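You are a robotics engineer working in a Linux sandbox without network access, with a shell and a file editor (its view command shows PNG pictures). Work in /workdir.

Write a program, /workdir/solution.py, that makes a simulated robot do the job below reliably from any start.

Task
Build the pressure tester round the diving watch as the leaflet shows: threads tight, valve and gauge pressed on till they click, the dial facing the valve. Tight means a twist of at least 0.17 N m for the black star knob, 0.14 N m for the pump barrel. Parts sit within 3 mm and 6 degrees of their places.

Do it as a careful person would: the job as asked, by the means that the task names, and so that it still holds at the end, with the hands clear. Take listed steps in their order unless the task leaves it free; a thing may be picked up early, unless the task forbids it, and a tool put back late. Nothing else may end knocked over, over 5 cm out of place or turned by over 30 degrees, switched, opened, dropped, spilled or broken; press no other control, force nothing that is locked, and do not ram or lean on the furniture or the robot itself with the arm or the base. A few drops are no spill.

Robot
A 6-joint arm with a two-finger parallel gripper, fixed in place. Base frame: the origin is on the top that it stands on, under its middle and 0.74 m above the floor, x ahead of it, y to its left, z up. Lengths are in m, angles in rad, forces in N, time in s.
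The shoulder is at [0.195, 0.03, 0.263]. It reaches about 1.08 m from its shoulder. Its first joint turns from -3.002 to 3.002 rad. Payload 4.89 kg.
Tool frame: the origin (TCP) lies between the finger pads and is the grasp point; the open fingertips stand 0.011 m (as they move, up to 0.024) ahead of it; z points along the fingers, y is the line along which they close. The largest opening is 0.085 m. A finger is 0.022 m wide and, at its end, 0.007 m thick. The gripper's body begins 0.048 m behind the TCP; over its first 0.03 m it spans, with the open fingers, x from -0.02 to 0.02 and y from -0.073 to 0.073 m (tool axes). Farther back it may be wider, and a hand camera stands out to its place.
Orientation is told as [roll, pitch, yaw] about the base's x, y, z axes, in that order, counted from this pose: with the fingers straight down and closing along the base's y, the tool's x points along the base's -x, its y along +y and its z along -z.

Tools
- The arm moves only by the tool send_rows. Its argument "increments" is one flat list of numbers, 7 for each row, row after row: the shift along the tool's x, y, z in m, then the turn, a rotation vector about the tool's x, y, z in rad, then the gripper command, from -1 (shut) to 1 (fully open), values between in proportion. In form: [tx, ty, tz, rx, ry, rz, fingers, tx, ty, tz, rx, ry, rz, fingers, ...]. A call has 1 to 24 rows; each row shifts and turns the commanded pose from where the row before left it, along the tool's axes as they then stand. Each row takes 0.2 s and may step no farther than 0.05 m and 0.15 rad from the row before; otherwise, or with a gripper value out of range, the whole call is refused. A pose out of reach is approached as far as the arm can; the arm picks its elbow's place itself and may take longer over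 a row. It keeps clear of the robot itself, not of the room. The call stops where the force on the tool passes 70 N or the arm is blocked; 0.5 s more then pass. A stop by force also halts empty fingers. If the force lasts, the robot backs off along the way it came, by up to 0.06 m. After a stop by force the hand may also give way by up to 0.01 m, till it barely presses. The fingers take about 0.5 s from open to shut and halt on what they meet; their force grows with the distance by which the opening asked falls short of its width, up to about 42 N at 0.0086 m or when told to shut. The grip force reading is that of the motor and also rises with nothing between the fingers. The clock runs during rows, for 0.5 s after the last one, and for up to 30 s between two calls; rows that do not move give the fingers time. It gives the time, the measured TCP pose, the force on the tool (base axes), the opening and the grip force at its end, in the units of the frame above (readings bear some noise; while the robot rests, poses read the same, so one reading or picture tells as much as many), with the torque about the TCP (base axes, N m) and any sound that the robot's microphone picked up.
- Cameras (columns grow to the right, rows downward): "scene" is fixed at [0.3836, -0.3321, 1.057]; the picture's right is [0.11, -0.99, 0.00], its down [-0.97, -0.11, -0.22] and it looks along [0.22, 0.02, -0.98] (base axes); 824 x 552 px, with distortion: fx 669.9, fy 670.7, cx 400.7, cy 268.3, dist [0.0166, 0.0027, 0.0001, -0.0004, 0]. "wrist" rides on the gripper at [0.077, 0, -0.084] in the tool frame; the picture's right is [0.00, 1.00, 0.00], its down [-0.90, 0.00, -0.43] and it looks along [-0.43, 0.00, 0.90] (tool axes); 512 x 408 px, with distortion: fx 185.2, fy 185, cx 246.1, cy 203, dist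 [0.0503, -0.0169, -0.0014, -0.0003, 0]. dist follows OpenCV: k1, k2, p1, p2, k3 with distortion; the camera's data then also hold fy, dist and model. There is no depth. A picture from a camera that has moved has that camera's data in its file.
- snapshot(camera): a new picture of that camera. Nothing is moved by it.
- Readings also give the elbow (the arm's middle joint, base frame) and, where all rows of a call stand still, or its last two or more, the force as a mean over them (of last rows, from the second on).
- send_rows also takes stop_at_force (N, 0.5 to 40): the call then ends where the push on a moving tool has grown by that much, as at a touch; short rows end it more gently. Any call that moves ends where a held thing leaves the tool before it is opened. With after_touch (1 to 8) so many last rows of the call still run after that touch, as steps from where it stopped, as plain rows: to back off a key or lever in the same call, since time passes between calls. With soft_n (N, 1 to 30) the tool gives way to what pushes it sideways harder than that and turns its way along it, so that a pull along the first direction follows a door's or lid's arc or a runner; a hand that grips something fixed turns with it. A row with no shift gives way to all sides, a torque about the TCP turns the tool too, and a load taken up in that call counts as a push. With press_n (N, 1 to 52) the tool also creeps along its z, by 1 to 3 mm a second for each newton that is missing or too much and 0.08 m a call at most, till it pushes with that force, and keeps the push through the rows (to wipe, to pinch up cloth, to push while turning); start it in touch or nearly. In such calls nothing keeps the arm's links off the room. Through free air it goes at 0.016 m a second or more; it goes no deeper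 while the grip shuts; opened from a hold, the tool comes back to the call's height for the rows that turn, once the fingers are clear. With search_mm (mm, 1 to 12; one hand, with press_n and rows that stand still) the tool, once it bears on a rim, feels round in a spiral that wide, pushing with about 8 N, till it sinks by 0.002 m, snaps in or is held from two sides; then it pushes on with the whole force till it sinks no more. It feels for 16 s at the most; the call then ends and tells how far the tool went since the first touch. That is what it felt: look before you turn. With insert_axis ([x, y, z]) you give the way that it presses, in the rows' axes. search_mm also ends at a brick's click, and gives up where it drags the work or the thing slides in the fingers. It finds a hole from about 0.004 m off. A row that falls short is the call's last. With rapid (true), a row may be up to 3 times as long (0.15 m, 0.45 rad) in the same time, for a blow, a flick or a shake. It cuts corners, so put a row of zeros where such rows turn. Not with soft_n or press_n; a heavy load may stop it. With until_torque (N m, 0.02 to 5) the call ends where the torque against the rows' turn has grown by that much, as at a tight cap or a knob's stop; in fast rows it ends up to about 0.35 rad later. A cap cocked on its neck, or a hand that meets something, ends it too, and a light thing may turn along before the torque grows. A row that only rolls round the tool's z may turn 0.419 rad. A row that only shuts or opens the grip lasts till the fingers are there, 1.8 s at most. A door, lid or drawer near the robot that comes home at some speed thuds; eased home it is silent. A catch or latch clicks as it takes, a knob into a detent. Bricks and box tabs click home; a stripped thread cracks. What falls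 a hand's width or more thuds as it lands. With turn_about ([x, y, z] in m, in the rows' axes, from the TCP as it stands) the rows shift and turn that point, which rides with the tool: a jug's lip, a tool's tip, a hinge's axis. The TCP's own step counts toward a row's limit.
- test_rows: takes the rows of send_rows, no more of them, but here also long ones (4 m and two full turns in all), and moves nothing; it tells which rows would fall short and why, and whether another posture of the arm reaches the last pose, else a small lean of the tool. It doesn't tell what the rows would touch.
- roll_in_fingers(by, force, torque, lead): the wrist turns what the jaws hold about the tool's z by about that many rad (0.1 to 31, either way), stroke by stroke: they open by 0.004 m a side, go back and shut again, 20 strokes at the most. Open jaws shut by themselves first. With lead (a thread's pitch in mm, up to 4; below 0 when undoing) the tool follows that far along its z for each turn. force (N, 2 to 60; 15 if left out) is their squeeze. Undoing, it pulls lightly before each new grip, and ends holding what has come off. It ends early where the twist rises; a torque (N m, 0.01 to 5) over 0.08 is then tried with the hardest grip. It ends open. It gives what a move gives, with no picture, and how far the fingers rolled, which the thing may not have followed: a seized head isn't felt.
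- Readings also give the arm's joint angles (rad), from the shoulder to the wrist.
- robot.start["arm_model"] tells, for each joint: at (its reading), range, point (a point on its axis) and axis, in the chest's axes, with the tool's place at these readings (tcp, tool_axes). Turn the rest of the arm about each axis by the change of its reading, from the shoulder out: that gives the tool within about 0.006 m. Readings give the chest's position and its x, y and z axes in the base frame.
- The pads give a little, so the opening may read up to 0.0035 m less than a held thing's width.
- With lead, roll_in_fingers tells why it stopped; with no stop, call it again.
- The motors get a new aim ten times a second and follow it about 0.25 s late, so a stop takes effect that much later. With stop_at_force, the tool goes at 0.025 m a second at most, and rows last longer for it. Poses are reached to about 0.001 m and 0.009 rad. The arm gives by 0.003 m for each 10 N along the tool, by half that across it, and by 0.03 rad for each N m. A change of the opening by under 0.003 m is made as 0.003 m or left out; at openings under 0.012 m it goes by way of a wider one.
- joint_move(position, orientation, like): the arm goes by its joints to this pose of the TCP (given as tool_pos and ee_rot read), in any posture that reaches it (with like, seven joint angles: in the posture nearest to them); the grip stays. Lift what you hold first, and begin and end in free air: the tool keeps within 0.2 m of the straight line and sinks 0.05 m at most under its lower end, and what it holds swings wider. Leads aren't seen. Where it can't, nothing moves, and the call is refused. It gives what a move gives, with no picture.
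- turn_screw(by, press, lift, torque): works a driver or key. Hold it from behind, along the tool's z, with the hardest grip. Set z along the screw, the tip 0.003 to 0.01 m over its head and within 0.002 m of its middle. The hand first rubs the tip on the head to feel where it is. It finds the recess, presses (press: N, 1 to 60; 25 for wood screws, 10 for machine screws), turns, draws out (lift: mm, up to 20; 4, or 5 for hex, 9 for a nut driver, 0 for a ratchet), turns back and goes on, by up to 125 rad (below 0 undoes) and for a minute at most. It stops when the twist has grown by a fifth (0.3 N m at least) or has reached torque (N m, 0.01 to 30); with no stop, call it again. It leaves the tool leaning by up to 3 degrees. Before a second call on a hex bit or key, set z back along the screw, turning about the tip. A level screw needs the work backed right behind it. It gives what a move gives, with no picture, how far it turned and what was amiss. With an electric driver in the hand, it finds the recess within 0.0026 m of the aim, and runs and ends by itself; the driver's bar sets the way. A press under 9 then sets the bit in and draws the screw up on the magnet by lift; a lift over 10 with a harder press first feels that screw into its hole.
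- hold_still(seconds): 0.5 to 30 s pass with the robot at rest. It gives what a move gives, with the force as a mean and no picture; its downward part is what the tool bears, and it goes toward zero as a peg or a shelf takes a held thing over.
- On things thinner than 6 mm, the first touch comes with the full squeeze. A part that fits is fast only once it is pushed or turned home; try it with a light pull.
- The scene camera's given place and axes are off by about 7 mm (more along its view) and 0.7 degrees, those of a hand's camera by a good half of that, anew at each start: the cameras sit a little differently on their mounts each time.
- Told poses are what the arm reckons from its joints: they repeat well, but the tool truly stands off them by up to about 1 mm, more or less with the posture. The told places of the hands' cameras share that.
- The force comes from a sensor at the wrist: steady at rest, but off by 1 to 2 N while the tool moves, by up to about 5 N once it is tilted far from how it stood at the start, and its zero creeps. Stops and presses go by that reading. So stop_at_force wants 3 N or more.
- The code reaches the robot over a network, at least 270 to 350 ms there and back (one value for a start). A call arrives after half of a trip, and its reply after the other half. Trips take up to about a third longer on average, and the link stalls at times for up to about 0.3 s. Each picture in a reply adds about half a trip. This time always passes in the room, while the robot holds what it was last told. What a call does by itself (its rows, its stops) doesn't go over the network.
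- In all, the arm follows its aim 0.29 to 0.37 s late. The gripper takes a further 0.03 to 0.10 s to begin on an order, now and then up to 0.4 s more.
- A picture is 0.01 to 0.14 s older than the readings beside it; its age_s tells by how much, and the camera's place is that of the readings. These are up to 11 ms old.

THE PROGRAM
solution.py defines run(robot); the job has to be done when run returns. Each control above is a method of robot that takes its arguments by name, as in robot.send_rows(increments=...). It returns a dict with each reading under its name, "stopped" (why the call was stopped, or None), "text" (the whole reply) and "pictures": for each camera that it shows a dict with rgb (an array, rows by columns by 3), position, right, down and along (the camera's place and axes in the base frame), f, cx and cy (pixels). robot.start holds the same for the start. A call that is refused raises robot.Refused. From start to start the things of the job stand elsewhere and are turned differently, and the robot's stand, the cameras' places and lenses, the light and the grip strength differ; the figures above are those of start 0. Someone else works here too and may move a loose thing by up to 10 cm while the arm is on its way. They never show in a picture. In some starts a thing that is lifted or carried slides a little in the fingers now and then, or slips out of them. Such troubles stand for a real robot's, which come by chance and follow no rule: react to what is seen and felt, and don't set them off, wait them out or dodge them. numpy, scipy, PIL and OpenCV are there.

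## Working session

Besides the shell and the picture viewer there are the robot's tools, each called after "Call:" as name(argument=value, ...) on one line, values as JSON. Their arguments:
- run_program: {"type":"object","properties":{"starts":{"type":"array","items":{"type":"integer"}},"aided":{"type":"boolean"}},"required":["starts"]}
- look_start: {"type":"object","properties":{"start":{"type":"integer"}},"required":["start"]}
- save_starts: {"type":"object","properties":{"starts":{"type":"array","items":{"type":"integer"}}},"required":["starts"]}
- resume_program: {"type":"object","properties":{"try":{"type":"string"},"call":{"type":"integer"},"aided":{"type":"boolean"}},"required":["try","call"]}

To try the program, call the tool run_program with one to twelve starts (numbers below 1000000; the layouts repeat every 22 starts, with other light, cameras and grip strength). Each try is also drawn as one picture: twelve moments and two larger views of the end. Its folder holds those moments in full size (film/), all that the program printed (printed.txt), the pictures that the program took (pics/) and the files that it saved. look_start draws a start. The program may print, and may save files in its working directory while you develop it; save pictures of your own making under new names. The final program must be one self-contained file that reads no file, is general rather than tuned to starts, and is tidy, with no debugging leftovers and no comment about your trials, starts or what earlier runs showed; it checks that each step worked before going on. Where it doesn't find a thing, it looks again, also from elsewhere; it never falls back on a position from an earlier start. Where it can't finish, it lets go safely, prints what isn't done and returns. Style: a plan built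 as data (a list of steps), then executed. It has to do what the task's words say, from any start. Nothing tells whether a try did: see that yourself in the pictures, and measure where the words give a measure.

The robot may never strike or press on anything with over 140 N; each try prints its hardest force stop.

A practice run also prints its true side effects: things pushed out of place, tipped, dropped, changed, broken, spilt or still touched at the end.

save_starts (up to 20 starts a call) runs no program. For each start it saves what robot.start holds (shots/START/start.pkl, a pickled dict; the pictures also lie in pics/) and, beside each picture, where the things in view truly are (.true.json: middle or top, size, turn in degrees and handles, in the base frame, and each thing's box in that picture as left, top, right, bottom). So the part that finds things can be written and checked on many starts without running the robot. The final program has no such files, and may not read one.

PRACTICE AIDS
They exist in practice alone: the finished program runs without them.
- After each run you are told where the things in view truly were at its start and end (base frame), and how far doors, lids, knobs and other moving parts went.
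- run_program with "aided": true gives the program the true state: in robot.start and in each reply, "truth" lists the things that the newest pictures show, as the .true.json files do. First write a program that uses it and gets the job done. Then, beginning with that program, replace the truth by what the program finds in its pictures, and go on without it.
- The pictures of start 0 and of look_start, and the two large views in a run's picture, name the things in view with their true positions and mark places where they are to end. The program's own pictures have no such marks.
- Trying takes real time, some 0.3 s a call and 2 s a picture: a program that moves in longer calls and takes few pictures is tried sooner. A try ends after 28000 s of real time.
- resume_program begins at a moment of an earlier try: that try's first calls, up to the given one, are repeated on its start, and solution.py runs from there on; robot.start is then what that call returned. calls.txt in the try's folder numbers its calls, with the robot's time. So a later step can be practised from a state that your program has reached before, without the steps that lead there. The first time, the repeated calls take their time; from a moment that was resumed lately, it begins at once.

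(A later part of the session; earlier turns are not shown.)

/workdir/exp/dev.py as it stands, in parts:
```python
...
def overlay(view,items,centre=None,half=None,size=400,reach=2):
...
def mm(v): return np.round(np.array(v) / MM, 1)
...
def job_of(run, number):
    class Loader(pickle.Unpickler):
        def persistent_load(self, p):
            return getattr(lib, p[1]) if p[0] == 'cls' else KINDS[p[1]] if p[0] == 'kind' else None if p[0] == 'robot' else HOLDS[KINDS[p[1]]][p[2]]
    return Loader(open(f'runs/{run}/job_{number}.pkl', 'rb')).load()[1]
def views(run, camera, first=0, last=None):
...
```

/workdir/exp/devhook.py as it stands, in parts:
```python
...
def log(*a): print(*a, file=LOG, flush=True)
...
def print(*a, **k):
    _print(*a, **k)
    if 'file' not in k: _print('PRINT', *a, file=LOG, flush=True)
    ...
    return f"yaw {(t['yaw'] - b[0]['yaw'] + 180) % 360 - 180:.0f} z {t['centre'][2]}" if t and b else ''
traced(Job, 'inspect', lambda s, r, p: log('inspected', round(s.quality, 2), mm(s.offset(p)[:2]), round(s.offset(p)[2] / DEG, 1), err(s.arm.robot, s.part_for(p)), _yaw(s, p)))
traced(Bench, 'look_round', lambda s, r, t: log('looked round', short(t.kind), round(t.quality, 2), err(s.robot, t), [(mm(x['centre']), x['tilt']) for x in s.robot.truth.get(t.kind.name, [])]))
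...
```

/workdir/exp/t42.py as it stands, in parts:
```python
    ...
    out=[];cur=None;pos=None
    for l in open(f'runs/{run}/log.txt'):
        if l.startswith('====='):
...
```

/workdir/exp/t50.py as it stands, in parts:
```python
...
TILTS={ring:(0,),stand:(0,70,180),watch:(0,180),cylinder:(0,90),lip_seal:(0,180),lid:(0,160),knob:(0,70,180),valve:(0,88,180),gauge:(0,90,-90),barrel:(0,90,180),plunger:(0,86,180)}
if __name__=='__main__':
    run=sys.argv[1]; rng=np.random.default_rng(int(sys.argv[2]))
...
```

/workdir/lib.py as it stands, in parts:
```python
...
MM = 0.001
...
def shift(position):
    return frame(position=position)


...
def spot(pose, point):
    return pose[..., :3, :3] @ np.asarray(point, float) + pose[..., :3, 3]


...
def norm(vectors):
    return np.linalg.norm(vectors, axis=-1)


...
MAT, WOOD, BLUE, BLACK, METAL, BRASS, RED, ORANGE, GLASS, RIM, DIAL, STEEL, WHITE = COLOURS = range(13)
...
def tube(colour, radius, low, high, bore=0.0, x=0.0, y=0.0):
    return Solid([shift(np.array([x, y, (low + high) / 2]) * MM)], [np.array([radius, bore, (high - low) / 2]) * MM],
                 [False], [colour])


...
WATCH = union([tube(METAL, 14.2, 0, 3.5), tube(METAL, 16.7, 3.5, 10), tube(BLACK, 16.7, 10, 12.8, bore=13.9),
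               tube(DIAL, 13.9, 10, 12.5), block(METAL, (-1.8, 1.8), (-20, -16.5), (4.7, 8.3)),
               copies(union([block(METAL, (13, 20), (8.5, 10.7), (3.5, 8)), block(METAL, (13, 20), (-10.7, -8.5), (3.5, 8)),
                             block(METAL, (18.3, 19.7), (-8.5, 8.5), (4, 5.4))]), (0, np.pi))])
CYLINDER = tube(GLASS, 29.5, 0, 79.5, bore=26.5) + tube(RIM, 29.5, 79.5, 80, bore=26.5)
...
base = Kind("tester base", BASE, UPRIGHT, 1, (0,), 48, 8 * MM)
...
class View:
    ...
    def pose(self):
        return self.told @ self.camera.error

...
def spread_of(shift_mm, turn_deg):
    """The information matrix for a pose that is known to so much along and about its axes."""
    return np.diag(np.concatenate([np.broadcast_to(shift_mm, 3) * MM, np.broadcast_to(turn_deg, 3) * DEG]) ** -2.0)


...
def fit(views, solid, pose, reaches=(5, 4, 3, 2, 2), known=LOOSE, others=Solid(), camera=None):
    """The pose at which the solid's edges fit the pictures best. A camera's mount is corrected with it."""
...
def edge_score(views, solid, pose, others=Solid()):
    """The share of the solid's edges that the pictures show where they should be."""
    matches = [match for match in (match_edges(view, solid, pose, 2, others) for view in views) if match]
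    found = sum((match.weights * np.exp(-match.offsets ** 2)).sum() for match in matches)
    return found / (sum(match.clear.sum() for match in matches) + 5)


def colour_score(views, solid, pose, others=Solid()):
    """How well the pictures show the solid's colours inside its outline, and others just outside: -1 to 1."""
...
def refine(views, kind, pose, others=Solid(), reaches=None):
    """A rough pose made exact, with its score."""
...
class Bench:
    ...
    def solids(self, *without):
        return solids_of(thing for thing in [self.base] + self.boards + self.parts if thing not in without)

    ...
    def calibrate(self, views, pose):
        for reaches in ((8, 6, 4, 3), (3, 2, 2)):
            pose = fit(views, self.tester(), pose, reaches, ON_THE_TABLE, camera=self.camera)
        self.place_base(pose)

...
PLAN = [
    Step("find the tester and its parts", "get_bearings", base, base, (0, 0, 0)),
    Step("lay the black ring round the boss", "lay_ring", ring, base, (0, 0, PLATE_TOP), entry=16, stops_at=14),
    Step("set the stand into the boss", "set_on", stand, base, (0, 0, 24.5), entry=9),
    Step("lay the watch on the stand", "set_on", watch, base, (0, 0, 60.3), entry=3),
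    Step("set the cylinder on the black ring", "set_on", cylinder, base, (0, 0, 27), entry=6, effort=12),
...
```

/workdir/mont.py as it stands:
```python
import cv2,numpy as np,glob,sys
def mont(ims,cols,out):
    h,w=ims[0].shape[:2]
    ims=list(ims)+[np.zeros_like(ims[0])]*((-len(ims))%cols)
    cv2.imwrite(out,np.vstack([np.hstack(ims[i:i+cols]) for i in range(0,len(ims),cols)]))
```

```bash
cd /workdir && for s in 10 15; do echo == $s; grep -B7 -A7 -E "^[0-9]+ send.*(70 N|passed|force on)" runs/020_start$s/log.txt | cut -c1-210 | head -40; done; grep -ohE "(o [0-9.]+ [0-9.]+) [a-zA-Z].{10,40}" runs/020_start*/log.txt | sed -E 's/o [0-9.]+ [0-9.]+ //; s/[0-9.]+/N/g' | sort | uniq -c | sort -rn | head
```

```text
== 10
58 snap 26
> reach_for
59 send 4  t151 [ 210.8 -229.5   60.9] F [-2.4  0.5 -0.3] T [-0.08, -0.29, 0.0] o 23.2 0.0  
60 send 2  t153 [ 211.6 -229.5   60.9] F [-2.4  0.1 -0.7] T [-0.01, -0.29, -0.01] o 23.2 0.2  
61 send 2  t154 [ 211.9 -230.4   61.1] F [-2.   0.1 -0.6] T [-0.02, -0.24, -0.02] o 23.2 0.0  
62 send 2  t155 [ 211.  -229.4   59.7] F [-2.4  1.  -0.9] T [-0.13, -0.29, 0.01] o 23.2 0.1  
63 send 2 {'stop_at_force': 5} t157 [ 206.4 -228.2   44.8] F [-2.1  0.8 -0.7] T [-0.09, -0.25, 0.02] o 23.2 0.1  
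64 send 7 {'stop_at_force': 3} t159 [ 205.6 -228.1   41. ] F [-1.9  0.4 -0.9] T [-0.06, -0.23, 0.0] o 23.2 0.1 stopped in row 7: the force on the tool chang 
65 send 1  t160 [ 205.6 -228.1   41. ] F [-2.3  0.6 -0.8] T [-0.07, -0.27, 0.0] o 23.2 0.1  
reached 0.67 [-0.3  0.2  0.6] [ 0.3 -0.2  0.2]
66 send 1  t162 [ 205.5 -227.9   41.5] F [-2.2  0.8 -1. ] T [-0.07, -0.24, 0.0] o 4.9 37.6  
67 send 4 {'stop_at_force': 8} t163 [ 205.7 -228.7   52.9] F [-1.2  0.3 -1.9] T [-0.01, -0.09, 0.0] o 4.9 37.5  
68 send 4  t165 [ 205.3 -227.1   92.3] F [-2.   0.9 -1.4] T [-0.11, -0.2, 0.01] o 4.9 37.4  
> look
69 snap 27
--
> sight
host seen 0.53 [ 0.   0.  -0.4] [-0.  -0.2 -0. ] [ 239.3 -450.8] -90.0
76 send 1  t182 [ 241.9 -477.4   66.7] F [-1.6  0.7 -1. ] T [-0.09, -0.14, 0.06] o 4.3 37.5  
77 send 1 {'stop_at_force': 10} t183 [ 242.1 -477.3   64.7] F [-2.8  0.3 -1.6] T [-0.05, -0.27, 0.02] o 4.3 37.3  
78 send 2  t185 [ 242.1 -477.3   64.8] F [-2.9  0.6 -1.3] T [-0.09, -0.3, 0.05] o 4.3 37.8  
79 send 2  t186 [ 242.1 -477.4   64.8] F [-2.6  0.5 -0.7] T [-0.07, -0.3, 0.04] o 4.3 37.7  
80 send 2  t187 [ 242.1 -478.4   63.6] F [-3.1  0.3 -1. ] T [-0.05, -0.34, 0.05] o 4.3 37.3  
81 send 21 {'stop_at_force': 5} t190 [ 241.3 -477.6   60.9] F [-2.3  0.2 -0.4] T [-0.01, -0.26, 0.03] o 4.3 37.9 stopped in row 7: the force on the tool chang 
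inserted 14.4 [ 0.8 -0.1  0.6]
  SHIFTED black seal ring 8 tilt 2 -> 11 z 0.03
82 send 4  t191 [ 241.2 -478.1   69.3] F [-2.5  0.8 -0.8] T [-0.1, -0.27, 0.05] o 22.9 0.0  
83 send 8  t194 [ 241.3 -477.4  179.6] F [-1.9  0.8 -1.5] T [-0.12, -0.15, 0.05] o 22.9 0.0  
> inspect
84 send 1  t195 [ 241.3 -477.5  179.4] F [-2.2  0.3 -1.2] T [-0.05, -0.21, 0.03] o 22.9 0.0  
85 send 1  t197 [ 241.3 -477.5  179.4] F [-2.1  0.5 -1.5] T [-0.08, -0.19, 0.04] o 85.1 0.1  
--
92 send 1  t213 [ 220.5 -420.1  127.8] F [ 0.1 -1.3  1.4] T [0.23, 0.05, 0.04] o 53.3 0.0  
93 send 12  t217 [ 238.9 -450.5  182.2] F [-1.2 -0.2 -0.5] T [0.03, -0.16, 0.0] o 53.3 0.0  
94 send 14  t220 [ 239.  -450.4   73.2] F [ 0.1  0.3 -0.5] T [-0.04, 0.02, 0.01] o 53.3 0.1  
95 send 2  t222 [ 239.1 -450.4   73.4] F [-0.5  0.4 -0.3] T [-0.06, -0.08, 0.01] o 53.3 0.0  
96 send 2  t223 [ 237.8 -450.5   72.2] F [-0.5  0.   0.4] T [0.0, -0.08, 0.01] o 53.3 0.0  
97 send 2  t224 [ 238.9 -450.4   72.4] F [-0.3 -0.2  0. ] T [0.02, -0.04, 0.02] o 53.3 0.1  
98 send 2 {'stop_at_force': 5} t226 [ 239.  -450.6   56.8] F [-1.6  0.6  1.9] T [0.0, -0.23, 0.02] o 53.3 0.4  
99 send 17 {'stop_at_force': 5} t228 [ 239.2 -450.7   55.7] F [-0.2  0.6  1.4] T [-0.04, -0.02, 0.01] o 53.3 0.3 stopped in row 5: the force on the tool chang 
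== 15
53 snap 24
> reach_for
54 send 4  t127 [ 217.8 -231.7   61.2] F [ 0.3 -0.5  1.7] T [0.09, -0.02, 0.0] o 23.2 0.0  
55 send 2  t128 [ 218.1 -233.3   61. ] F [ 0.  -0.2  1.1] T [0.07, -0.04, 0.0] o 23.2 0.0  
56 send 2  t130 [ 217.5 -233.    61.1] F [-0.1 -0.1  0.9] T [0.06, -0.04, 0.01] o 23.2 0.1  
57 send 2  t131 [ 217.5 -232.9   61.1] F [-0.1 -0.4  0.8] T [0.1, -0.04, -0.01] o 23.2 0.0  
58 send 3 {'stop_at_force': 5} t133 [ 214.1 -231.    45.1] F [-0.2  0.   1.6] T [0.02, -0.08, 0.03] o 23.2 0.2  
59 send 7 {'stop_at_force': 3} t135 [ 212.5 -231.1   40.1] F [0.4 0.1 1.2] T [-0.03, 0.02, 0.04] o 23.2 0.3 stopped in row 7: the force on the tool chang 
60 send 1  t136 [ 212.6 -231.2   40.1] F [0.4 0.4 1.1] T [-0.05, 0.01, 0.03] o 23.2 0.1  
reached 0.71 [ 0.3 -0.2  1.7] [-0.2  0.   0. ]
61 send 1  t139 [ 213.8 -232.1   42.3] F [ 1.2 -1.8  1.5] T [0.19, 0.05, -0.01] o 4.8 43.2 stopped in row 1: the force on the tool passe {'stops so far': '1, the hardest at 71 N'}
62 send 4 {'stop_at_force': 8} t142 [ 214.  -232.5   55.2] F [0.2 0.1 0.6] T [0.01, 0.01, 0.01] o 4.8 43.0  {'stops so far': '1, the hardest at 71 N'}
63 send 4  t144 [ 213.9 -231.9   92.3] F [ 0.  -0.2  0.5] T [0.05, -0.02, 0.02] o 4.8 42.8  {'stops so far': '1, the hardest at 71 N'}
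> look
64 snap 25
in hand [-1.2 -0.3 -0.3] [ 2.   4.4 -0.3] [0.23 0.65] err [ 0.3  0.3 -0.5] tilt 4.4 true 4
65 send 24  t150 [ 243.2 -478.9  212. ] F [ 0.1 -0.3  1.9] T [0.09, -0.04, -0.02] o 4.8 42.6  {'stops so far': '1, the hardest at 71 N'}
66 send 3  t151 [ 242.7 -477.1  184.1] F [ 0.6 -0.6  1.7] T [0.13, -0.01, -0.02] o 4.8 42.4  {'stops so far': '1, the hardest at 71 N'}
--
> sight
host seen 0.48 [ 0.   0.  -0.9] [ 0. -0.  0.] [ 239.2 -449.8] -90.0
71 send 1  t160 [ 243.3 -477.6   65.5] F [-0.4 -0.9  2. ] T [0.16, -0.16, -0.03] o 4.8 43.0  {'stops so far': '1, the hardest at 71 N'}
72 send 1 {'stop_at_force': 10} t162 [ 242.8 -476.    64.4] F [ 0.6 -0.4  1.5] T [0.12, 0.02, -0.01] o 4.8 42.8  {'stops so far': '1, the hardest at 71 N'}
73 send 2  t163 [ 242.3 -477.    64.2] F [-0.1 -0.6  1.2] T [0.13, -0.07, -0.01] o 4.8 42.6  {'stops so far': '1, the hardest at 71 N'}
74 send 2  t164 [ 242.9 -476.2   64.2] F [ 0.7 -0.2  2.4] T [0.07, -0.02, 0.0] o 4.8 42.2  {'stops so far': '1, the hardest at 71 N'}
75 send 2  t166 [ 242.2 -477.1   64.4] F [0.6 0.  1.5] T [0.03, 0.02, 0.01] o 4.8 42.9  {'stops so far': '1, the hardest at 71 N'}
76 send 22 {'stop_at_force': 5} t168 [ 242.1 -477.1   60.6] F [ 0.4 -0.9  2.5] T [0.13, -0.02, -0.02] o 4.8 42.7 stopped in row 7: the force on the tool chang {'stops so far': '1, the hardest at 71 N'}
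inserted 14.5 [-0.2 -0.9  1. ]
  SHIFTED black seal ring 8 tilt 1 -> 9 z 0.03
77 send 4  t170 [ 242.4 -477.    68.3] F [0.4 0.2 1.1] T [0.02, 0.02, 0.01] o 22.8 0.1  {'stops so far': '1, the hardest at 71 N'}
78 send 8  t173 [ 242.4 -476.7  178.4] F [ 0.2 -0.4  0.9] T [0.1, -0.04, -0.02] o 22.8 0.1  {'stops so far': '1, the hardest at 71 N'}
> inspect
79 send 1  t174 [ 242.4 -476.8  178.3] F [ 0.  -0.4  1. ] T [0.11, -0.07, -0.01] o 22.8 0.1  {'stops so far': '1, the hardest at 71 N'}
80 send 1  t175 [ 242.4 -476.8  178.3] F [-0.1 -0.3  0.9] T [0.09, -0.06, -0.01] o 84.9 0.1  {'stops so far': '1, the hardest at 71 N'}
--
87 send 1  t192 [ 221.1 -420.2  128.1] F [-0.7 -0.5  0.8] T [0.12, -0.1, 0.01] o 52.9 0.0  {'stops so far': '1, the hardest at 71 N'}
88 send 6  t194 [ 239.  -450.4  182.7] F [-0.7 -0.3 -0.3] T [0.05, -0.09, -0.01] o 52.9 0.1  {'stops so far': '1, the hardest at 71 N'}
89 send 14  t198 [ 239.  -450.5   73.4] F [-0.2  0.1  0.8] T [0.0, -0.06, 0.02] o 52.9 0.1  {'stops so far': '1, the hardest at 71 N'}
90 send 2  t199 [ 239.  -450.5   73.5] F [-0.2  0.3  0.6] T [-0.05, -0.05, 0.02] o 52.9 0.1  {'stops so far': '1, the hardest at 71 N'}
91 send 2  t200 [ 238.9 -450.6   72.6] F [-0.1 -0.3  0.8] T [0.05, -0.02, 0.0] o 52.9 0.1  {'stops so far': '1, the hardest at 71 N'}
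    240 stopped in row N: the force on the tool c
     53 stopped in row N: the force on the tool 
     27 stopped in row N: it sank and bears again
     19 stopped in row N: the torque grew by the
     12 stopped in row N: the torque grew by the 
      7 stopped in row N: the held thing left the
      2 stopped in row N: the force on the tool p
```

```bash
cd /workdir && grep -B6 -A3 -m1 "the force on the tool passe" runs/020_start10/log.txt | cut -c1-190; echo; for s in 10 20 21; do grep -B3 -m1 "left the" runs/020_start$s/log.txt | cut -c1-190; echo; done; grep -h "the force on the tool passe" runs/019*/log.txt | cut -c1-150
```

```text
1061 send 2  t2190 [ 213.  -448.5  198.1] F [-0.4  0.4  0.1] T [-0.08, -0.04, 0.0] o 0.0 33.0  
1062 send 2  t2192 [ 212.  -448.5  199.1] F [-0.8 -0.4 -0.5] T [0.04, -0.1, 0.02] o 0.0 33.4  
1063 send 2  t2193 [ 213.  -448.3  198. ] F [-0.8 -1.2  0.6] T [0.15, -0.09, 0.01] o 0.0 32.9  
1064 send 2  t2194 [ 213.  -448.3  197.9] F [-0.5 -0.9  1. ] T [0.1, -0.06, 0.0] o 0.0 33.0  
1065 send 2 {'stop_at_force': 5} t2196 [ 213.3 -449.   182.2] F [-0.6 -0.3  0.3] T [0.02, -0.07, 0.01] o 0.0 32.9  
1066 send 16 {'stop_at_force': 5} t2198 [ 213.  -449.5  178.2] F [-0.1 -0.7  1.4] T [0.08, 0.02, 0.01] o 0.0 33.4 stopped in row 8: the force on the tool chang 
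1067 send 6 {'press_n': 40} t2200 [ 212.8 -449.6  172.9] F [ 0.2 -0.3  0.3] T [0.04, 0.05, 0.02] o 0.0 30.9 stopped in row 4: the force on the tool passe {'heard': 'snap', 'stops so far': '1
1068 send 3  t2201 [ 212.7 -448.9  217.3] F [ 0.  -0.4 -0.4] T [0.04, 0.01, 0.0] o 0.0 33.2  {'stops so far': '1, the hardest at 70 N'}
pressed 40 1
> inspect

116 send 2 {'stop_at_force': 5} t263 [ 238.5 -450.3   57. ] F [-0.6 -0.2  0.2] T [0.03, -0.09, 0.01] o 53.3 0.5  
117 send 17 {'stop_at_force': 5} t264 [ 238.6 -450.2   56.6] F [-0.4  0.2  0.5] T [-0.04, -0.07, 0.0] o 53.3 0.3 stopped in row 4: the force on the tool chang 
118 send 6 {'press_n': 14} t266 [ 238.7 -450.6   52.6] F [-2.   3.6 15.3] T [0.23, -0.05, 0.05] o 54.7 4.7  
119 send 9  t268 [ 238.6 -449.6   81.5] F [-0.4 -0.2 -1.2] T [0.04, -0.06, 0.0] o 53.3 0.2 stopped in row 3: the held thing left the too 

105 snap 31
in hand [-5.1 -0.3 -0. ] [-0.2 -0.5 -0.8] [-0.03  0.75] err [0.7 0.8 1.3] tilt 0.6 true 1
106 send 24  t238 [ 166.  -449.7  192. ] F [ 0.1  0.4 -0.2] T [-0.08, 0.0, 0.02] o 6.4 38.1  
107 send 22  t239 [ 170.2 -446.8  192.3] F [-0.2 -0.3  0.5] T [0.03, -0.02, 0.02] o 0.0 31.3 stopped in row 2: the held thing left the too {'heard': 'thud'}

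144 send 2 {'stop_at_force': 5} t326 [ 239.6 -449.6   56.6] F [-0.2  0.1  0.2] T [-0.03, -0.01, 0.0] o 53.2 0.2  
145 send 16 {'stop_at_force': 5} t328 [ 239.7 -449.7   54.9] F [-0.3  0.2  0.3] T [-0.03, -0.02, 0.0] o 53.2 0.1 stopped in row 5: the force on the tool chang 
146 send 6 {'press_n': 14} t330 [ 239.3 -450.1   52.6] F [-0.7  3.4 14.1] T [0.26, 0.04, -0.01] o 54.7 3.8  
147 send 9  t332 [ 239.5 -449.3   85.4] F [ 0.  -0.1  0.1] T [0.01, 0.01, -0.02] o 53.2 0.0 stopped in row 3: the held thing left the too 
```

```bash
cd /workdir && cat > exp/t51.py <<'E'
from dev import *
ims=[]
for s in (18,16,2):
    run=f'020_start{s}'; job=job_of(run,4); b=job.bench
    L=open(f'runs/{run}/log.txt').read().split('===== 4')[1].split('===== 5')[0]
    part=L.split('> inspect')[1].split('inspected')[0].split('PRINT')[0]
    idx=[int(l.split()[2]) for l in part.splitlines() if ' snap ' in l]
    V=views(run,b.camera,idx[0],idx[-1]+1)
    b.calibrate(V,b.base.pose); home=b.base.pose@PLAN[4].seat; th=next(t for t in b.parts if t.kind is cylinder)
    print(s,[round(float(f(V,CYLINDER,home,b.solids(th))),2) for f in (edge_score,colour_score)],[round(float(edge_score(V,CYLINDER,shift(np.array(d)*MM)@home,b.solids(th))),2) for d in ((0,0,-1),(0,0,1),(0,0,4),(0,0,-4),(4,0,0),(0,4,0),(-4,0,0),(0,-4,0))])
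    for v in V: ims.append(overlay(v,[(CYLINDER,home)],size=400))
cv2.imwrite('v/a.png',np.vstack([np.hstack(ims[i:i+3]) for i in (0,3,6)]))
E
rm -f v/a.png; python3 exp/t51.py
```

```text
18 [0.15, -0.09] [0.15, 0.13, 0.08, 0.1, 0.08, 0.1, 0.09, 0.09]
16 [0.16, -0.03] [0.15, 0.15, 0.08, 0.1, 0.09, 0.08, 0.09, 0.08]
2 [0.28, 0.09] [0.25, 0.23, 0.13, 0.14, 0.11, 0.12, 0.11, 0.14]
```

View /workdir/v/a.png

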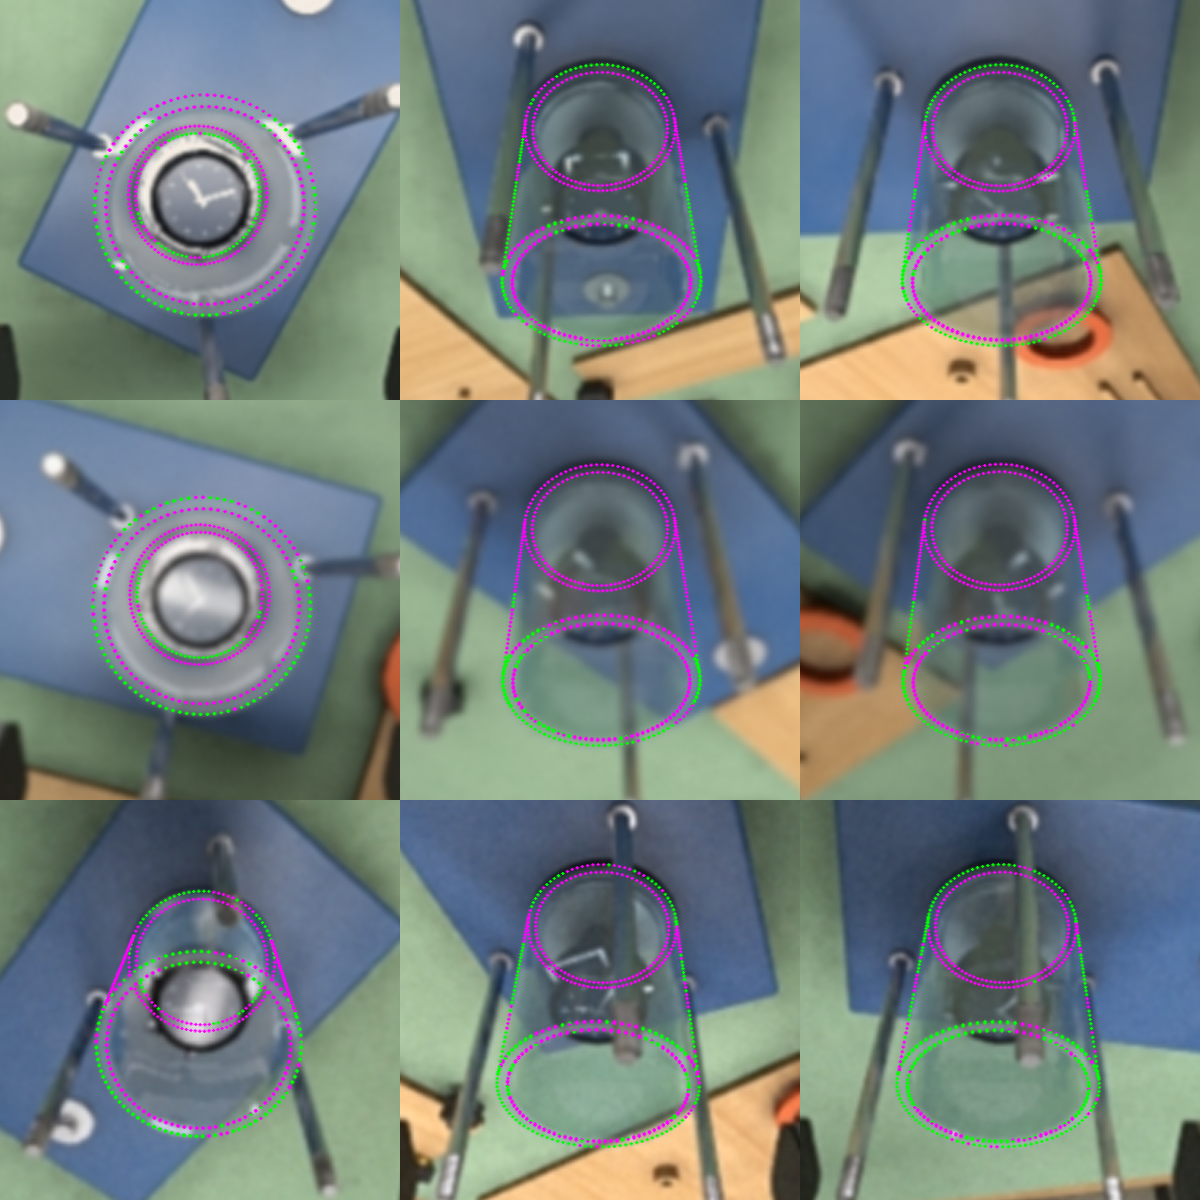

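```bash
cd /workdir && cat > exp/t52.py <<'E'
from dev import *
def insp(run,step,cam):
    L=open(f'runs/{run}/log.txt').read()
    if f'===== {step} ' not in L: return None
    L=L.split(f'===== {step} ')[1].split('=====')[0]
    if '> inspect' not in L: return None
    part=L.split('> inspect')[-1].split('inspected')[0].split('PRINT')[0]
    idx=[int(l.split()[2]) for l in part.splitlines() if ' snap ' in l]
    return views(run,cam,idx[0],idx[-1]+1)
if __name__=='__main__':
  A=tube(GLASS,29.5,60,79.5)+tube(RIM,29.5,79.5,80); B=tube(RIM,29.5,79.5,80); C=tube(GLASS,29.5,79.5,80)
  for run in sorted(os.path.basename(r) for r in glob.glob('runs/020*')+glob.glob('runs/019*')):
    if not os.path.exists(f'runs/{run}/job_4.pkl'): continue
    job=job_of(run,4); b=job.bench; th=next(t for t in b.parts if t.kind is cylinder); w=next(t for t in b.parts if t.kind is watch); out=run
    for step in (4,3):
        V=insp(run,step,b.camera)
        if not V: continue
        b.calibrate(V,b.base.pose); home=b.base.pose@PLAN[4].seat
        out+=' | '
        for S in (B,C):
            p=fit(V,S.centred,home@shift(S.middle),(3,2,2),spread_of(1,1),b.solids(th))
            out+=f' {edge_score(V,S.centred,p,b.solids(th)):.2f}/{colour_score(V,S.centred,p,b.solids(th)):.2f} {mm(norm(p[:3,3]-spot(home,S.middle)))}'
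    for step in (3,2):
        V=insp(run,step,b.camera)
        if not V: continue
        home=b.base.pose@PLAN[3].seat
        q,p=refine(V,watch,home,b.solids(w)); out+=f' | w {edge_score(V,WATCH,p,b.solids(w)):.2f}/{colour_score(V,WATCH,p,b.solids(w)):.2f}'
    print(out,flush=True)
E
python3 exp/t52.py
```

```text
019_start0 |  0.47/0.40 0.4 0.33/0.22 0.4 |  0.04/-0.23 0.2 0.04/-0.17 0.2 | w 0.36/0.48 | w 0.25/0.22
019_start1 |  0.39/0.16 0.6 0.32/0.12 0.5 |  0.06/-0.26 1.9 0.04/-0.24 0.8 | w 0.26/0.45 | w 0.18/0.08
019_start3 |  0.00/-0.04 0.0 0.00/0.08 0.0 |  0.00/-0.05 0.0 0.00/0.22 0.0 | w 0.10/0.21 | w 0.29/0.22
019_start4 |  0.34/0.12 0.2 0.27/0.04 0.3 |  0.03/-0.24 0.4 0.04/-0.25 0.6 | w 0.30/0.48 | w 0.22/0.25
019_start5 |  0.45/0.13 1.0 0.36/0.13 1.0 |  0.06/-0.24 1.4 0.06/-0.21 1.3 | w 0.32/0.44 | w 0.16/0.04
019_start6 |  0.42/0.19 0.4 0.36/0.23 0.5 |  0.04/-0.22 0.2 0.04/-0.21 2.0 | w 0.37/0.47 | w 0.20/0.16
019_start8 |  0.46/0.33 0.7 0.42/0.25 0.7 |  0.04/-0.23 1.1 0.05/-0.22 0.6 | w 0.38/0.50 | w 0.27/0.22
019_start9 |  0.50/0.14 0.4 0.39/0.03 0.5 |  0.05/-0.27 1.0 0.05/-0.25 1.0 | w 0.41/0.51 | w 0.20/0.09
020_start10 |  0.54/0.20 1.1 0.44/0.14 1.2 |  0.07/-0.27 1.4 0.07/-0.26 1.3 | w 0.45/0.48 | w 0.26/0.08
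020_start12 |  0.51/0.17 0.7 0.39/0.19 0.8 |  0.06/-0.24 2.0 0.05/-0.21 0.9 | w 0.34/0.47 | w 0.17/0.09
020_start15 |  0.44/0.15 1.0 0.32/0.12 1.2 |  0.06/-0.27 1.6 0.06/-0.24 1.4 | w 0.29/0.44 | w 0.16/0.10
020_start16 |  0.34/0.25 0.4 0.29/0.09 0.5 |  0.04/-0.25 0.7 0.03/-0.26 0.7 | w 0.28/0.47 | w 0.21/0.30
020_start18 |  0.37/0.14 0.7 0.29/-0.01 0.7 |  0.07/-0.30 0.6 0.10/-0.25 0.5 | w 0.32/0.40 | w 0.24/0.37
020_start19 |  0.37/0.07 0.5 0.31/0.09 0.6 |  0.08/-0.22 2.5 0.08/-0.24 2.8 | w 0.37/0.44 | w 0.22/0.30
020_start2 |  0.51/0.18 0.2 0.38/0.32 0.3 |  0.06/-0.25 1.7 0.08/-0.29 2.5 | w 0.46/0.49 | w 0.21/0.23
020_start20 |  0.51/0.17 0.8 0.37/0.09 0.9 |  0.05/-0.24 0.5 0.05/-0.23 0.7 | w 0.40/0.50 | w 0.19/0.12
020_start21 |  0.55/0.17 0.8 0.41/0.15 0.9 |  0.05/-0.26 0.4 0.04/-0.25 0.7 | w 0.43/0.45 | w 0.26/0.16
020_start3 |  0.52/0.21 0.4 0.39/0.24 0.4 |  0.05/-0.25 1.5 0.05/-0.23 1.1 | w 0.34/0.45 | w 0.21/0.20
```

```bash
cd /workdir && for s in 15 21; do ./lg 020_start$s 150 | sed -n '/===== 2 /,/===== 3 /p' | sed "s/{'stops so far.*//" | grep -v "^host\|^SURV"; done; ./lg 020_start15 170 | sed -n '/===== 19 /,/===== 20 /p' | sed "s/{'stops so far.*//" | grep -v "^host" | grep -vE '^[0-9]+ send [0-9]+  t' | tail -42
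```

```text
===== 2 set the stand into the boss call 105 t 229.9
107 send 11  t234 [  72.4 -437.5   85.6] F [ 0.3 -0.7  0.5] T [0.11, 0.01, 0.02] o 84.9 0.0  
110 send 18  t240 [  84.  -437.9   84.6] F [ 0.  -1.   1.1] T [0.18, -0.06, -0.04] o 84.9 0.1  
112 send 14  t244 [  88.9 -453.2   85.3] F [ 0.5 -0.5  0.1] T [0.06, 0.05, 0.01] o 84.9 0.1  
located stand 0.8 [  78.9 -447.6   19.3] err [ 0.9  0.4 -0.7] tilt 0.3 true 0
TAKE lean -7 hold 0 at [-1.8  0.  49.1] cost 0.02 open 52.2 52.2 tilts [7, 8] to [ 240.  -450.    24.5] tilt 0
114 send 1  t247 [  89.  -453.1   85. ] F [ 0.5 -0.4  0.3] T [0.05, 0.05, -0.01] o 52.9 0.0  
115 send 18  t252 [  85.3 -443.9   99. ] F [ 0.4 -0.4  0.6] T [0.06, 0.03, -0.03] o 52.9 0.2  
117 send 4  t254 [  81.8 -445.6   69. ] F [ 0.1 -0.2  0.8] T [0.07, -0.02, 0.01] o 52.9 0.0  
118 send 2  t256 [  82.1 -447.    68.9] F [-0.1 -0.1  0.4] T [0.04, -0.04, 0.0] o 52.9 0.0  
119 send 2  t257 [  82.  -445.3   68.9] F [ 0.4 -0.1  0.7] T [0.06, 0.03, -0.02] o 52.9 0.1  
120 send 2  t258 [  82.2 -446.4   68.8] F [ 0.2 -0.4  1. ] T [0.09, 0.01, -0.01] o 52.9 0.0  
121 send 3 {'stop_at_force': 5} t260 [  79.8 -447.    52.4] F [-0.5 -0.3  0.7] T [0.07, -0.11, -0.01] o 52.9 0.1  
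122 send 4 {'stop_at_force': 3} t262 [  80.1 -446.9   49.1] F [ 0.  -0.2  1.3] T [0.06, -0.03, 0.01] o 52.9 0.0  
reached 0.77 [ 0.5 -0.1 -0.1] [-0.   0.3  0.1]
123 send 1  t263 [  80.  -446.9   49.2] F [-0.4  0.1  1.9] T [0.04, -0.11, 0.01] o 36.3 38.0  
124 send 4 {'stop_at_force': 8} t265 [  79.9 -446.8   61.2] F [ 0.1  0.3 -0.1] T [-0.03, -0.01, -0.02] o 36.3 38.2  
125 send 4  t267 [  79.9 -446.8   99.1] F [-0.3  0.3 -0.4] T [-0.02, -0.05, 0.0] o 36.3 38.3  
in hand [-0.7 -0.1  0.3] [-0.6 -0.8  0.1] [0.57 0.64] err [ 0.4 -0.6  0.2] tilt 0.4 true 0
127 send 24  t273 [ 236.4 -448.6  182.1] F [-0.6  0.7 -0.1] T [-0.12, -0.12, -0.01] o 36.3 38.5  
128 send 1  t274 [ 237.8 -447.7  183.1] F [-1.2 -0.2  0.2] T [0.06, -0.22, -0.01] o 36.3 37.8  
in hand [-0.7 -0.1  0.3] [-0.6 -0.8  0.1] [0.68 0.69] err [ 1.3 -1.  -0.4] tilt 0.1 true 1
130 send 1  t276 [ 237.7 -448.2  182.7] F [-1.1 -0.1  0.3] T [0.04, -0.2, -0.01] o 36.3 38.1  
131 send 12 {'stop_at_force': 10} t281 [ 238.  -448.5   88.7] F [-1.2 -0.4  0.2] T [0.06, -0.2, 0.03] o 36.3 37.5  
in hand [-0.7 -0.1  0.3] [-0.6 -0.8  0.1] [0.4  0.41] err [ 0.7 -0.3 -0.4] tilt 0.1 true 1
133 send 1  t282 [ 238.  -448.4   88.6] F [-0.7 -0.5  0.3] T [0.07, -0.13, 0.01] o 36.3 37.6  
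134 send 1 {'stop_at_force': 10} t284 [ 238.5 -447.6   85.3] F [-0.4 -0.3 -0.1] T [0.05, -0.09, 0.0] o 36.3 37.9  
135 send 2  t285 [ 238.4 -448.    85.2] F [-0.3 -0.2  0.1] T [0.04, -0.06, 0.0] o 36.3 37.7  
136 send 2  t286 [ 238.  -448.7   85.1] F [-0.2  0.  -0.6] T [0.02, -0.07, -0.03] o 36.3 38.2  
137 send 2  t288 [ 238.  -448.7   85.1] F [-0.6  0.1 -0.1] T [0.02, -0.1, -0.02] o 36.3 37.8  
138 send 14 {'stop_at_force': 5} t290 [ 238.4 -447.8   80.5] F [ 0.2 -1.1 -0.4] T [0.06, -0.15, 0.0] o 36.3 37.5 stopped in row 8: the force on the to
inserted 6.2 [ 0.8 -1.2 -0.3]
PRINT set the stand into the boss: the watch stand does not go home
139 send 7  t292 [ 237.  -447.6  181.1] F [-0.5  0.1 -0.9] T [-0.02, -0.11, 0.0] o 36.3 37.3  
in hand [-0.7 -0.1  0.3] [-0.6 -0.8  0.1] [0.69 0.69] err [ 0.9 -0.6  0.3] tilt 0.7 true 1
141 send 1  t294 [ 238.3 -448.3  180.9] F [-0.7 -0.6 -0.8] T [0.09, -0.12, 0.01] o 36.3 38.1  
142 send 12 {'stop_at_force': 10} t299 [ 238.5 -448.1   88.3] F [-0.3  0.1  0.2] T [0.01, -0.07, -0.04] o 36.3 38.0  
in hand [-0.7 -0.1  0.3] [-0.6 -0.8  0.1] [0.41 0.4 ] err [ 1.5 -1.1 -0.5] tilt 0.3 true 0
144 send 1  t301 [ 238.6 -448.    88.2] F [-0.3 -0.3  0.1] T [0.06, -0.06, -0.01] o 36.3 38.1  
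145 send 1 {'stop_at_force': 10} t302 [ 237.9 -448.7   85.1] F [ 0.2 -0.2 -0.3] T [0.05, 0.02, 0.01] o 36.3 38.2  
146 send 2  t303 [ 238.  -448.6   84.9] F [ 0.3 -0.8 -0.2] T [0.13, 0.02, -0.02] o 36.3 37.9  
147 send 2  t305 [ 238.7 -447.8   85.1] F [ 0.1 -0.5 -0.3] T [0.09, -0.01, -0.01] o 36.3 38.3  
148 send 2  t306 [ 238.  -448.5   86. ] F [-0.1 -0.6  0. ] T [0.12, -0.04, 0.01] o 36.3 38.0  
149 send 15 {'stop_at_force': 5} t310 [ 238.4 -448.7   73.2] F [-0.5 -0.5 -0.3] T [0.1, -0.16, -0.01] o 36.3 38.2 stopped in row 15: the force on the 
inserted -1.0 [-0.4  0.1 -0.3]
150 send 4  t312 [ 238.4 -448.8   80.8] F [-0.7 -0.4 -0.4] T [0.08, -0.12, -0.02] o 52.0 0.0  
151 send 7  t314 [ 237.7 -448.9  181.2] F [-0.2  0.  -0.9] T [0.03, -0.06, -0.02] o 52.0 0.0  
152 send 1  t315 [ 237.6 -449.1  181.2] F [-0.2 -0.1 -1.1] T [0.03, -0.08, -0.02] o 52.0 0.0  
153 send 1  t317 [ 237.6 -449.1  181.1] F [-0.2 -0.1 -1. ] T [0.02, -0.08, -0.02] o 85.1 0.0  
154 send 11  t320 [ 248.3 -451.8  123.5] F [0.1 0.1 0.4] T [0.02, 0.0, -0.01] o 85.1 0.0  
156 send 20  t325 [ 235.5 -458.8  123.8] F [ 0.1 -0.1  0.7] T [0.03, -0.01, 0.0] o 85.1 0.1  
158 send 19  t331 [ 267.1 -499.2  182.2] F [-0.6  0.6  0.9] T [-0.1, -0.1, 0.0] o 85.1 0.0  
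inspected 0.6 [ 1.2 -0.1] 3.3 err [ 1.2 -1.1 -0.5] tilt 3.3 true 0 yaw 120 z 0.044
===== 3 lay the watch on the stand call 159 t 330.6
===== 2 set the stand into the boss call 180 t 406.1
located stand 0.85 [ 311.9 -175.4   27.3] err [-0.1 -0.4 -0.7] tilt 0.1 true 0
TAKE lean 15 hold 0 at [ 4.3  0.  51.7] cost 0.20 open 52.2 52.2 tilts [15, 15] to [ 239.3 -450.4   24.5] tilt 0
197 send 3 {'stop_at_force': 5} t440 [ 315.1 -178.6   63.4] F [ 0.  -0.4  0.7] T [0.02, -0.02, 0.0] o 52.4 0.1  
198 send 4 {'stop_at_force': 3} t442 [ 315.6 -177.8   59. ] F [-0.5 -0.8  0.3] T [0.07, -0.08, -0.03] o 52.4 0.1  
reached 0.9 [-0.5  0.6  0.5] [-0.3 -0.1 -0.3]
200 send 3 {'stop_at_force': 8} t446 [ 315.4 -177.6   71.3] F [ 0.  -0.2 -0.2] T [0.01, -0.01, -0.02] o 36.4 45.2  
in hand [-0. -0. -0.] [ 0. -0.  0.] [0.77 0.79] err [ 1.  -0.2 -1.2] tilt 0.5 true 0
in hand [-0. -0. -0.] [ 0. -0.  0.] [0.7  0.71] err [ 0.7 -0.1 -0.7] tilt 0.3 true 1
207 send 11 {'stop_at_force': 10} t461 [ 243.4 -449.5   89.6] F [-0.5 -0.4  0.4] T [0.05, -0.08, -0.03] o 36.4 45.1  
in hand [-0. -0. -0.] [ 0. -0.  0.] [0.6  0.62] err [ 0.3  0.  -0.6] tilt 0.2 true 1
210 send 1 {'stop_at_force': 10} t464 [ 243.7 -449.8   87. ] F [-0.5 -0.2  0. ] T [0.02, -0.07, -0.02] o 36.4 45.7  
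214 send 14 {'stop_at_force': 5} t471 [ 243.7 -449.7   80. ] F [-0.2  0.4  0.2] T [-0.02, -0.11, 0.02] o 36.4 45.3 stopped in row 10: the force on the
inserted 4.1 [0.6 0.7 0.2]
PRINT set the stand into the boss: the watch stand does not go home
in hand [-0. -0. -0.] [ 0. -0.  0.] [0.72 0.74] err [ 0.4 -0.4 -1.1] tilt 0.2 true 1
218 send 12 {'stop_at_force': 10} t480 [ 242.6 -449.2   89.5] F [-0.2 -0.1  0. ] T [0.0, -0.03, 0.0] o 36.4 45.2  
in hand [-0. -0. -0.] [ 0. -0.  0.] [0.59 0.62] err [ 0.3  0.  -0.7] tilt 0.2 true 1
221 send 1 {'stop_at_force': 10} t483 [ 243.2 -450.    87.4] F [-0.3 -0.3  0.2] T [0.04, -0.04, -0.02] o 36.4 45.4  
225 send 15 {'stop_at_force': 5} t491 [ 243.8 -449.8   75.3] F [ 0.  -0.1  0.2] T [-0.02, -0.07, 0.0] o 36.4 45.0 stopped in row 15: the force on the 
inserted -0.9 [ 0.3 -0.1  0. ]
inspected 0.66 [0.7 0.8] 2.5 err [ 0.5 -0.9  0.4] tilt 2.5 true 0 yaw 30 z 0.044
===== 3 lay the watch on the stand call 235 t 510.0
reached 0.61 [0.3 0.6 1.5] [-0.   0.1 -0.3]
764 send 3 {'stop_at_force': 8} t1569 [ 398.1 -436.4   46.5] F [-1.  -2.5  1.1] T [0.4, -0.15, 0.01] o 14.0 35.4  
in hand [-1.7 -0.   0.7] [ 0.2 -1.6  0.3] [0.3  0.65] err [-0.1 -2.  -1. ] tilt 86.9 true 87
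in hand [-1.7  0.   0.7] [ 0.2 -1.6  0.3] [0.62 0.65] err [ 0.8  1.  -2.7] tilt 0.2 true 0
774 send 10 {'stop_at_force': 3} t1590 [ 393.5 -470.9   35. ] F [-2.9 -0.2  1.2] T [-0.07, -0.21, -0.3] o 13.6 34.9 stopped in row 10: the force on the tool chan {'stops 
located valve 0.67 [ 394.5 -451.3   20.5] err [ 0.5 -0.3 -0.5] tilt 1.4 true 0
TAKE lean 0 hold 0 at [ 0.   0.  36.8] cost 0.07 open 29.6 29.6 tilts [1, 1] to [ 214.5 -449.1  127. ] tilt 1
789 send 3 {'stop_at_force': 5} t1619 [ 393.9 -451.    48.1] F [-1.3 -1.5  0.6] T [0.21, -0.19, 0.0] o 29.9 0.0  
790 send 4 {'stop_at_force': 3} t1621 [ 393.8 -451.2   45. ] F [-1.1 -1.1  1.1] T [0.17, -0.16, 0.02] o 29.9 0.0  
reached 0.64 [-0.1  0.3 -0. ] [ 0.2 -0.1 -0.1]
792 send 3 {'stop_at_force': 8} t1624 [ 393.6 -451.    56.9] F [-1.3 -1.2 -0.1] T [0.18, -0.21, 0.01] o 14.0 39.0  
in hand [1.4 0.1 0. ] [ 0.1 -2.5  0. ] [0.52 0.57] err [0.7 0.  0.7] tilt 3.3 true 0
in hand [1.4 0.1 0. ] [ 0.1 -2.5  0. ] [0.6 0.6] err [-0.1 -0.   0.4] tilt 0.9 true 2
799 send 5 {'stop_at_force': 10} t1640 [ 214.9 -450.1  172.9] F [-1.2 -1.6  1. ] T [0.23, -0.18, 0.0] o 14.0 38.9  
in hand [1.4 0.1 0. ] [ 0.1 -2.5  0. ] [0.47 0.47] err [0.7 0.5 0.4] tilt 0.9 true 2
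802 send 1 {'stop_at_force': 10} t1643 [ 215.  -450.1  169.9] F [-0.9 -1.4  0.5] T [0.23, -0.13, 0.02] o 14.0 39.7  
806 send 13 {'stop_at_force': 5} t1649 [ 215.  -449.5  167.9] F [-1.6 -1.7  1.6] T [0.25, -0.17, 0.01] o 14.0 39.0 stopped in row 6: the force on the tool chang {'stops s
807 send 3 {'press_n': 10, 'search_mm': 3} t1658 [ 213.2 -448.   166.2] F [-1.4 -2.2  2. ] T [0.2, -0.21, 0.02] o 14.0 38.9 stopped in row 3: it sank and bears again, or 
809 send 11 {'stop_at_force': 5} t1661 [ 213.4 -448.7  166.2] F [-1.6 -1.4  1.4] T [0.23, -0.22, 0.03] o 13.6 39.1 stopped in row 6: the force on the tool chang {'stops s
810 send 10 {'stop_at_force': 5} t1663 [ 213.4 -448.7  166.1] F [-1.4 -1.   1.7] T [0.15, -0.2, 0.03] o 13.6 38.8 stopped in row 5: the force on the tool chang {'stops so
lowered 5 5.6
PRINT press the valve on: the red bleed valve does not go in
in hand [ 2.5  0.2 -1.4] [ 0.5 -6.4  0. ] [0.27 0.54] err [ 0.  -0.5  0.1] tilt 5.4 true 2
814 send 5 {'stop_at_force': 10} t1669 [ 216.1 -449.6  169.7] F [-1.7 -1.4  0.2] T [0.22, -0.26, -0.02] o 13.6 38.4  
in hand [ 2.5  0.2 -1.4] [ 0.5 -6.4  0. ] [0.45 0.49] err [ 0.5 -0.2 -0. ] tilt 0.4 true 3
817 send 1 {'stop_at_force': 10} t1672 [ 215.8 -449.6  168.5] F [-1.4 -1.5  0.3] T [0.23, -0.22, 0.0] o 13.6 39.3  
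821 send 14 {'stop_at_force': 5} t1678 [ 216.  -449.4  166. ] F [-0.9 -1.5  2.8] T [0.25, -0.11, 0.0] o 13.6 39.1 stopped in row 7: the force on the tool chang {'stops so
822 send 3 {'press_n': 10, 'search_mm': 3} t1690 [ 217.1 -450.8  162.9] F [-0.1 -0.5  3.9] T [0.37, -0.04, -0.02] o 13.6 38.6 stopped in row 3: it sank and bears again, o
824 send 10 {'stop_at_force': 5} t1693 [ 217.2 -450.5  163.3] F [-1.1 -1.1  1.6] T [0.2, -0.12, 0.01] o 13.6 38.6 stopped in row 6: the force on the tool chang {'stops so
825 send 8 {'stop_at_force': 5} t1695 [ 217.2 -450.5  163.3] F [-1.1 -1.   1.8] T [0.18, -0.13, 0.02] o 13.6 38.2 stopped in row 5: the force on the tool chang {'stops so
lowered 5 4.2
inserted 4.2 [0.2 0.4 1.4]
pushed 12 [ 217.8 -450.5  162.8] [0.  1.9 9.2] 0
pushed 20 [ 217.7 -450.5  161.4] [-0.7  4.  13.5] 0
pushed 28 [ 217.3 -450.   157.6] [ 0.7  2.9 13.2] 1
inspected 0.68 [ 0.8 -0.1] 6.6 err [ 0.2 -0.5 -0.8] tilt 6.0 true 6 yaw 102 z 0.137
847 send 2 {'stop_at_force': 5} t1736 [ 215.5 -451.   176.9] F [-0.9 -1.1  0.7] T [0.17, -0.15, 0.03] o 0.0 32.4  
848 send 17 {'stop_at_force': 5} t1738 [ 215.8 -450.1  173.8] F [-1.9 -1.8  1.2] T [0.26, -0.18, 0.02] o 0.0 32.8 stopped in row 8: the force on the tool chang {'stops so
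849 send 6 {'press_n': 40} t1740 [ 214.5 -450.7  172.9] F [-7.3  9.  39.5] T [0.67, -0.09, 0.01] o 0.0 35.5  
pressed 40 1
inspected 0.63 [ 0.2 -0.3] 3.4 err [ 0.4  0.3 -1. ] tilt 2.9 true 3 yaw 101 z 0.137
===== 20 press the gauge on, its dial facing the valve call 858 t 1755.6
```

```bash
cd /workdir && for r in runs/020_start*; do echo $r; awk '/^=====/{s=$2} /^inspected/{if (s==19||s==20||s==5||s==24||s==3) print "   ",s,$0} /^pushed/{if ($NF!=last) print "       ",s,$0; last=$NF}' $r/log.txt | sed 's/err.*tilt/tilt/' | cut -c1-110; done | grep -v "^    3 \|^    24"
```

```text
runs/020_start10
    5 inspected 0.8 [0.1 2. ] 2.6 tilt 2.6 true 3 yaw 25 z 0.109
    19 inspected 0.75 [0.4 4.2] 1.7 tilt 1.8 true 1 yaw -34 z 0.141
    19 inspected 0.71 [ 0.2 -0.7] 1.0 tilt 1.0 true 0 yaw -34 z 0.136
        20 pushed 12 [ 251.6 -449.2  192.1] [1.2 1.4 5.6] 1
    20 inspected 0.55 [1.  1.5] 2.7 tilt 0.4 true 0 yaw -2 z 0.173
    20 inspected 0.68 [0.1 0.2] 1.2 tilt 0.4 true 0 yaw -2 z 0.171
runs/020_start12
    5 inspected 0.73 [0.7 1.7] 2.9 tilt 2.9 true 3 yaw -176 z 0.109
        19 pushed 36 [ 224.4 -437.2  155.7] [-1.7  2.3 19.6] 1
    19 inspected 0.71 [ 0.6 -0.4] 5.0 tilt 4.9 true 5 yaw -56 z 0.137
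        20 pushed 44 [ 264.2 -436.5  186.2] [ 3.7  1.8 26.2] 2
    20 inspected 0.57 [0.6 0.5] 3.8 tilt 3.7 true 0 yaw 0 z 0.171
runs/020_start15
    5 inspected 0.65 [0.5 2.1] 1.1 tilt 1.1 true 1 yaw -143 z 0.109
        19 pushed 28 [ 217.3 -450.   157.6] [ 0.7  2.9 13.2] 1
    19 inspected 0.68 [ 0.8 -0.1] 6.6 tilt 6.0 true 6 yaw 102 z 0.137
    19 inspected 0.63 [ 0.2 -0.3] 3.4 tilt 2.9 true 3 yaw 101 z 0.137
        20 pushed 36 [ 255.7 -450.   189.7] [ 5.9  2.9 25.9] 2
    20 inspected 0.49 [0.1 0.6] 1.0 tilt 0.3 true 0 yaw 0 z 0.171
runs/020_start16
    5 inspected 0.67 [0.2 1.7] 1.3 tilt 1.3 true 2 yaw -122 z 0.108
    19 inspected 0.65 [0.6 4. ] 1.0 tilt 1.1 true 0 yaw -124 z 0.141
    19 inspected 0.61 [ 0.3 -0.9] 0.8 tilt 0.8 true 1 yaw -124 z 0.136
        20 pushed 12 [ 568.8 -212.6  190.6] [0.  1.6 7. ] 1
        20 pushed 44 [ 568.7 -212.5  188.8] [-0.2  3.5 33.7] 2
    20 inspected 0.56 [1.5 0.6] 2.3 tilt 2.2 true 0 yaw 0 z 0.171
runs/020_start18
runs/020_start19
    5 inspected 0.76 [0.6 1.6] 0.5 tilt 0.5 true 0 yaw -13 z 0.108
    19 inspected 0.7 [0.2 4.9] 1.2 tilt 1.2 true 1 yaw -34 z 0.141
    19 inspected 0.67 [ 0.3 -0. ] 0.6 tilt 0.6 true 0 yaw -34 z 0.136
        20 pushed 12 [ 582.6 -218.1  191. ] [-0.2  3.1  8.4] 1
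        20 pushed 36 [ 582.9 -217.7  189.5] [ 1.2  3.9 26.2] 2
    20 inspected 0.63 [1.  1.4] 1.4 tilt 1.4 true 0 yaw 0 z 0.171
runs/020_start2
    5 inspected 0.76 [0.4 0.6] 1.8 tilt 1.8 true 1 yaw -89 z 0.108
    19 inspected 0.71 [0.4 3.9] 1.2 tilt 0.9 true 0 yaw 123 z 0.141
    19 inspected 0.68 [ 0.6 -1.1] 1.4 tilt 1.6 true 0 yaw 123 z 0.136
        20 pushed 12 [ 523.9 -265.   190.1] [ 3.5 -2.5  7.3] 1
        20 pushed 44 [ 524.5 -265.2  188.3] [ 1.3  5.4 35.2] 2
    20 inspected 0.56 [0.5 0.3] 2.2 tilt 0.2 true 0 yaw 3 z 0.171
runs/020_start20
    5 inspected 0.77 [1.  2.9] 1.3 tilt 1.3 true 2 yaw -84 z 0.109
        19 pushed 28 [ 213.2 -394.9  159.4] [-1.   1.9 16. ] 1
    19 inspected 0.7 [ 0.7 -0.6] 2.8 tilt 2.5 true 2 yaw 104 z 0.137
        20 pushed 28 [ 254.3 -396.8  188.9] [ 4.5  3.2 20.4] 2
    20 inspected 0.6 [0.5 0.1] 0.4 tilt 0.7 true 0 yaw 1 z 0.171
runs/020_start21
    5 inspected 0.79 [0.3 2.4] 0.8 tilt 0.8 true 1 yaw 127 z 0.109
    19 inspected 0.73 [0.1 0.5] 5.7 tilt 5.2 true 3 yaw 147 z 0.137
        20 pushed 12 [ 258.2 -450.2  185.8] [ 3.2 -0.3  6.4] 1
        20 pushed 44 [ 259. -450.  184.] [ 5.6  3.  32. ] 2
    20 inspected 0.6 [0.6 0.6] 0.7 tilt 1.1 true 0 yaw 0 z 0.171
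runs/020_start3
```

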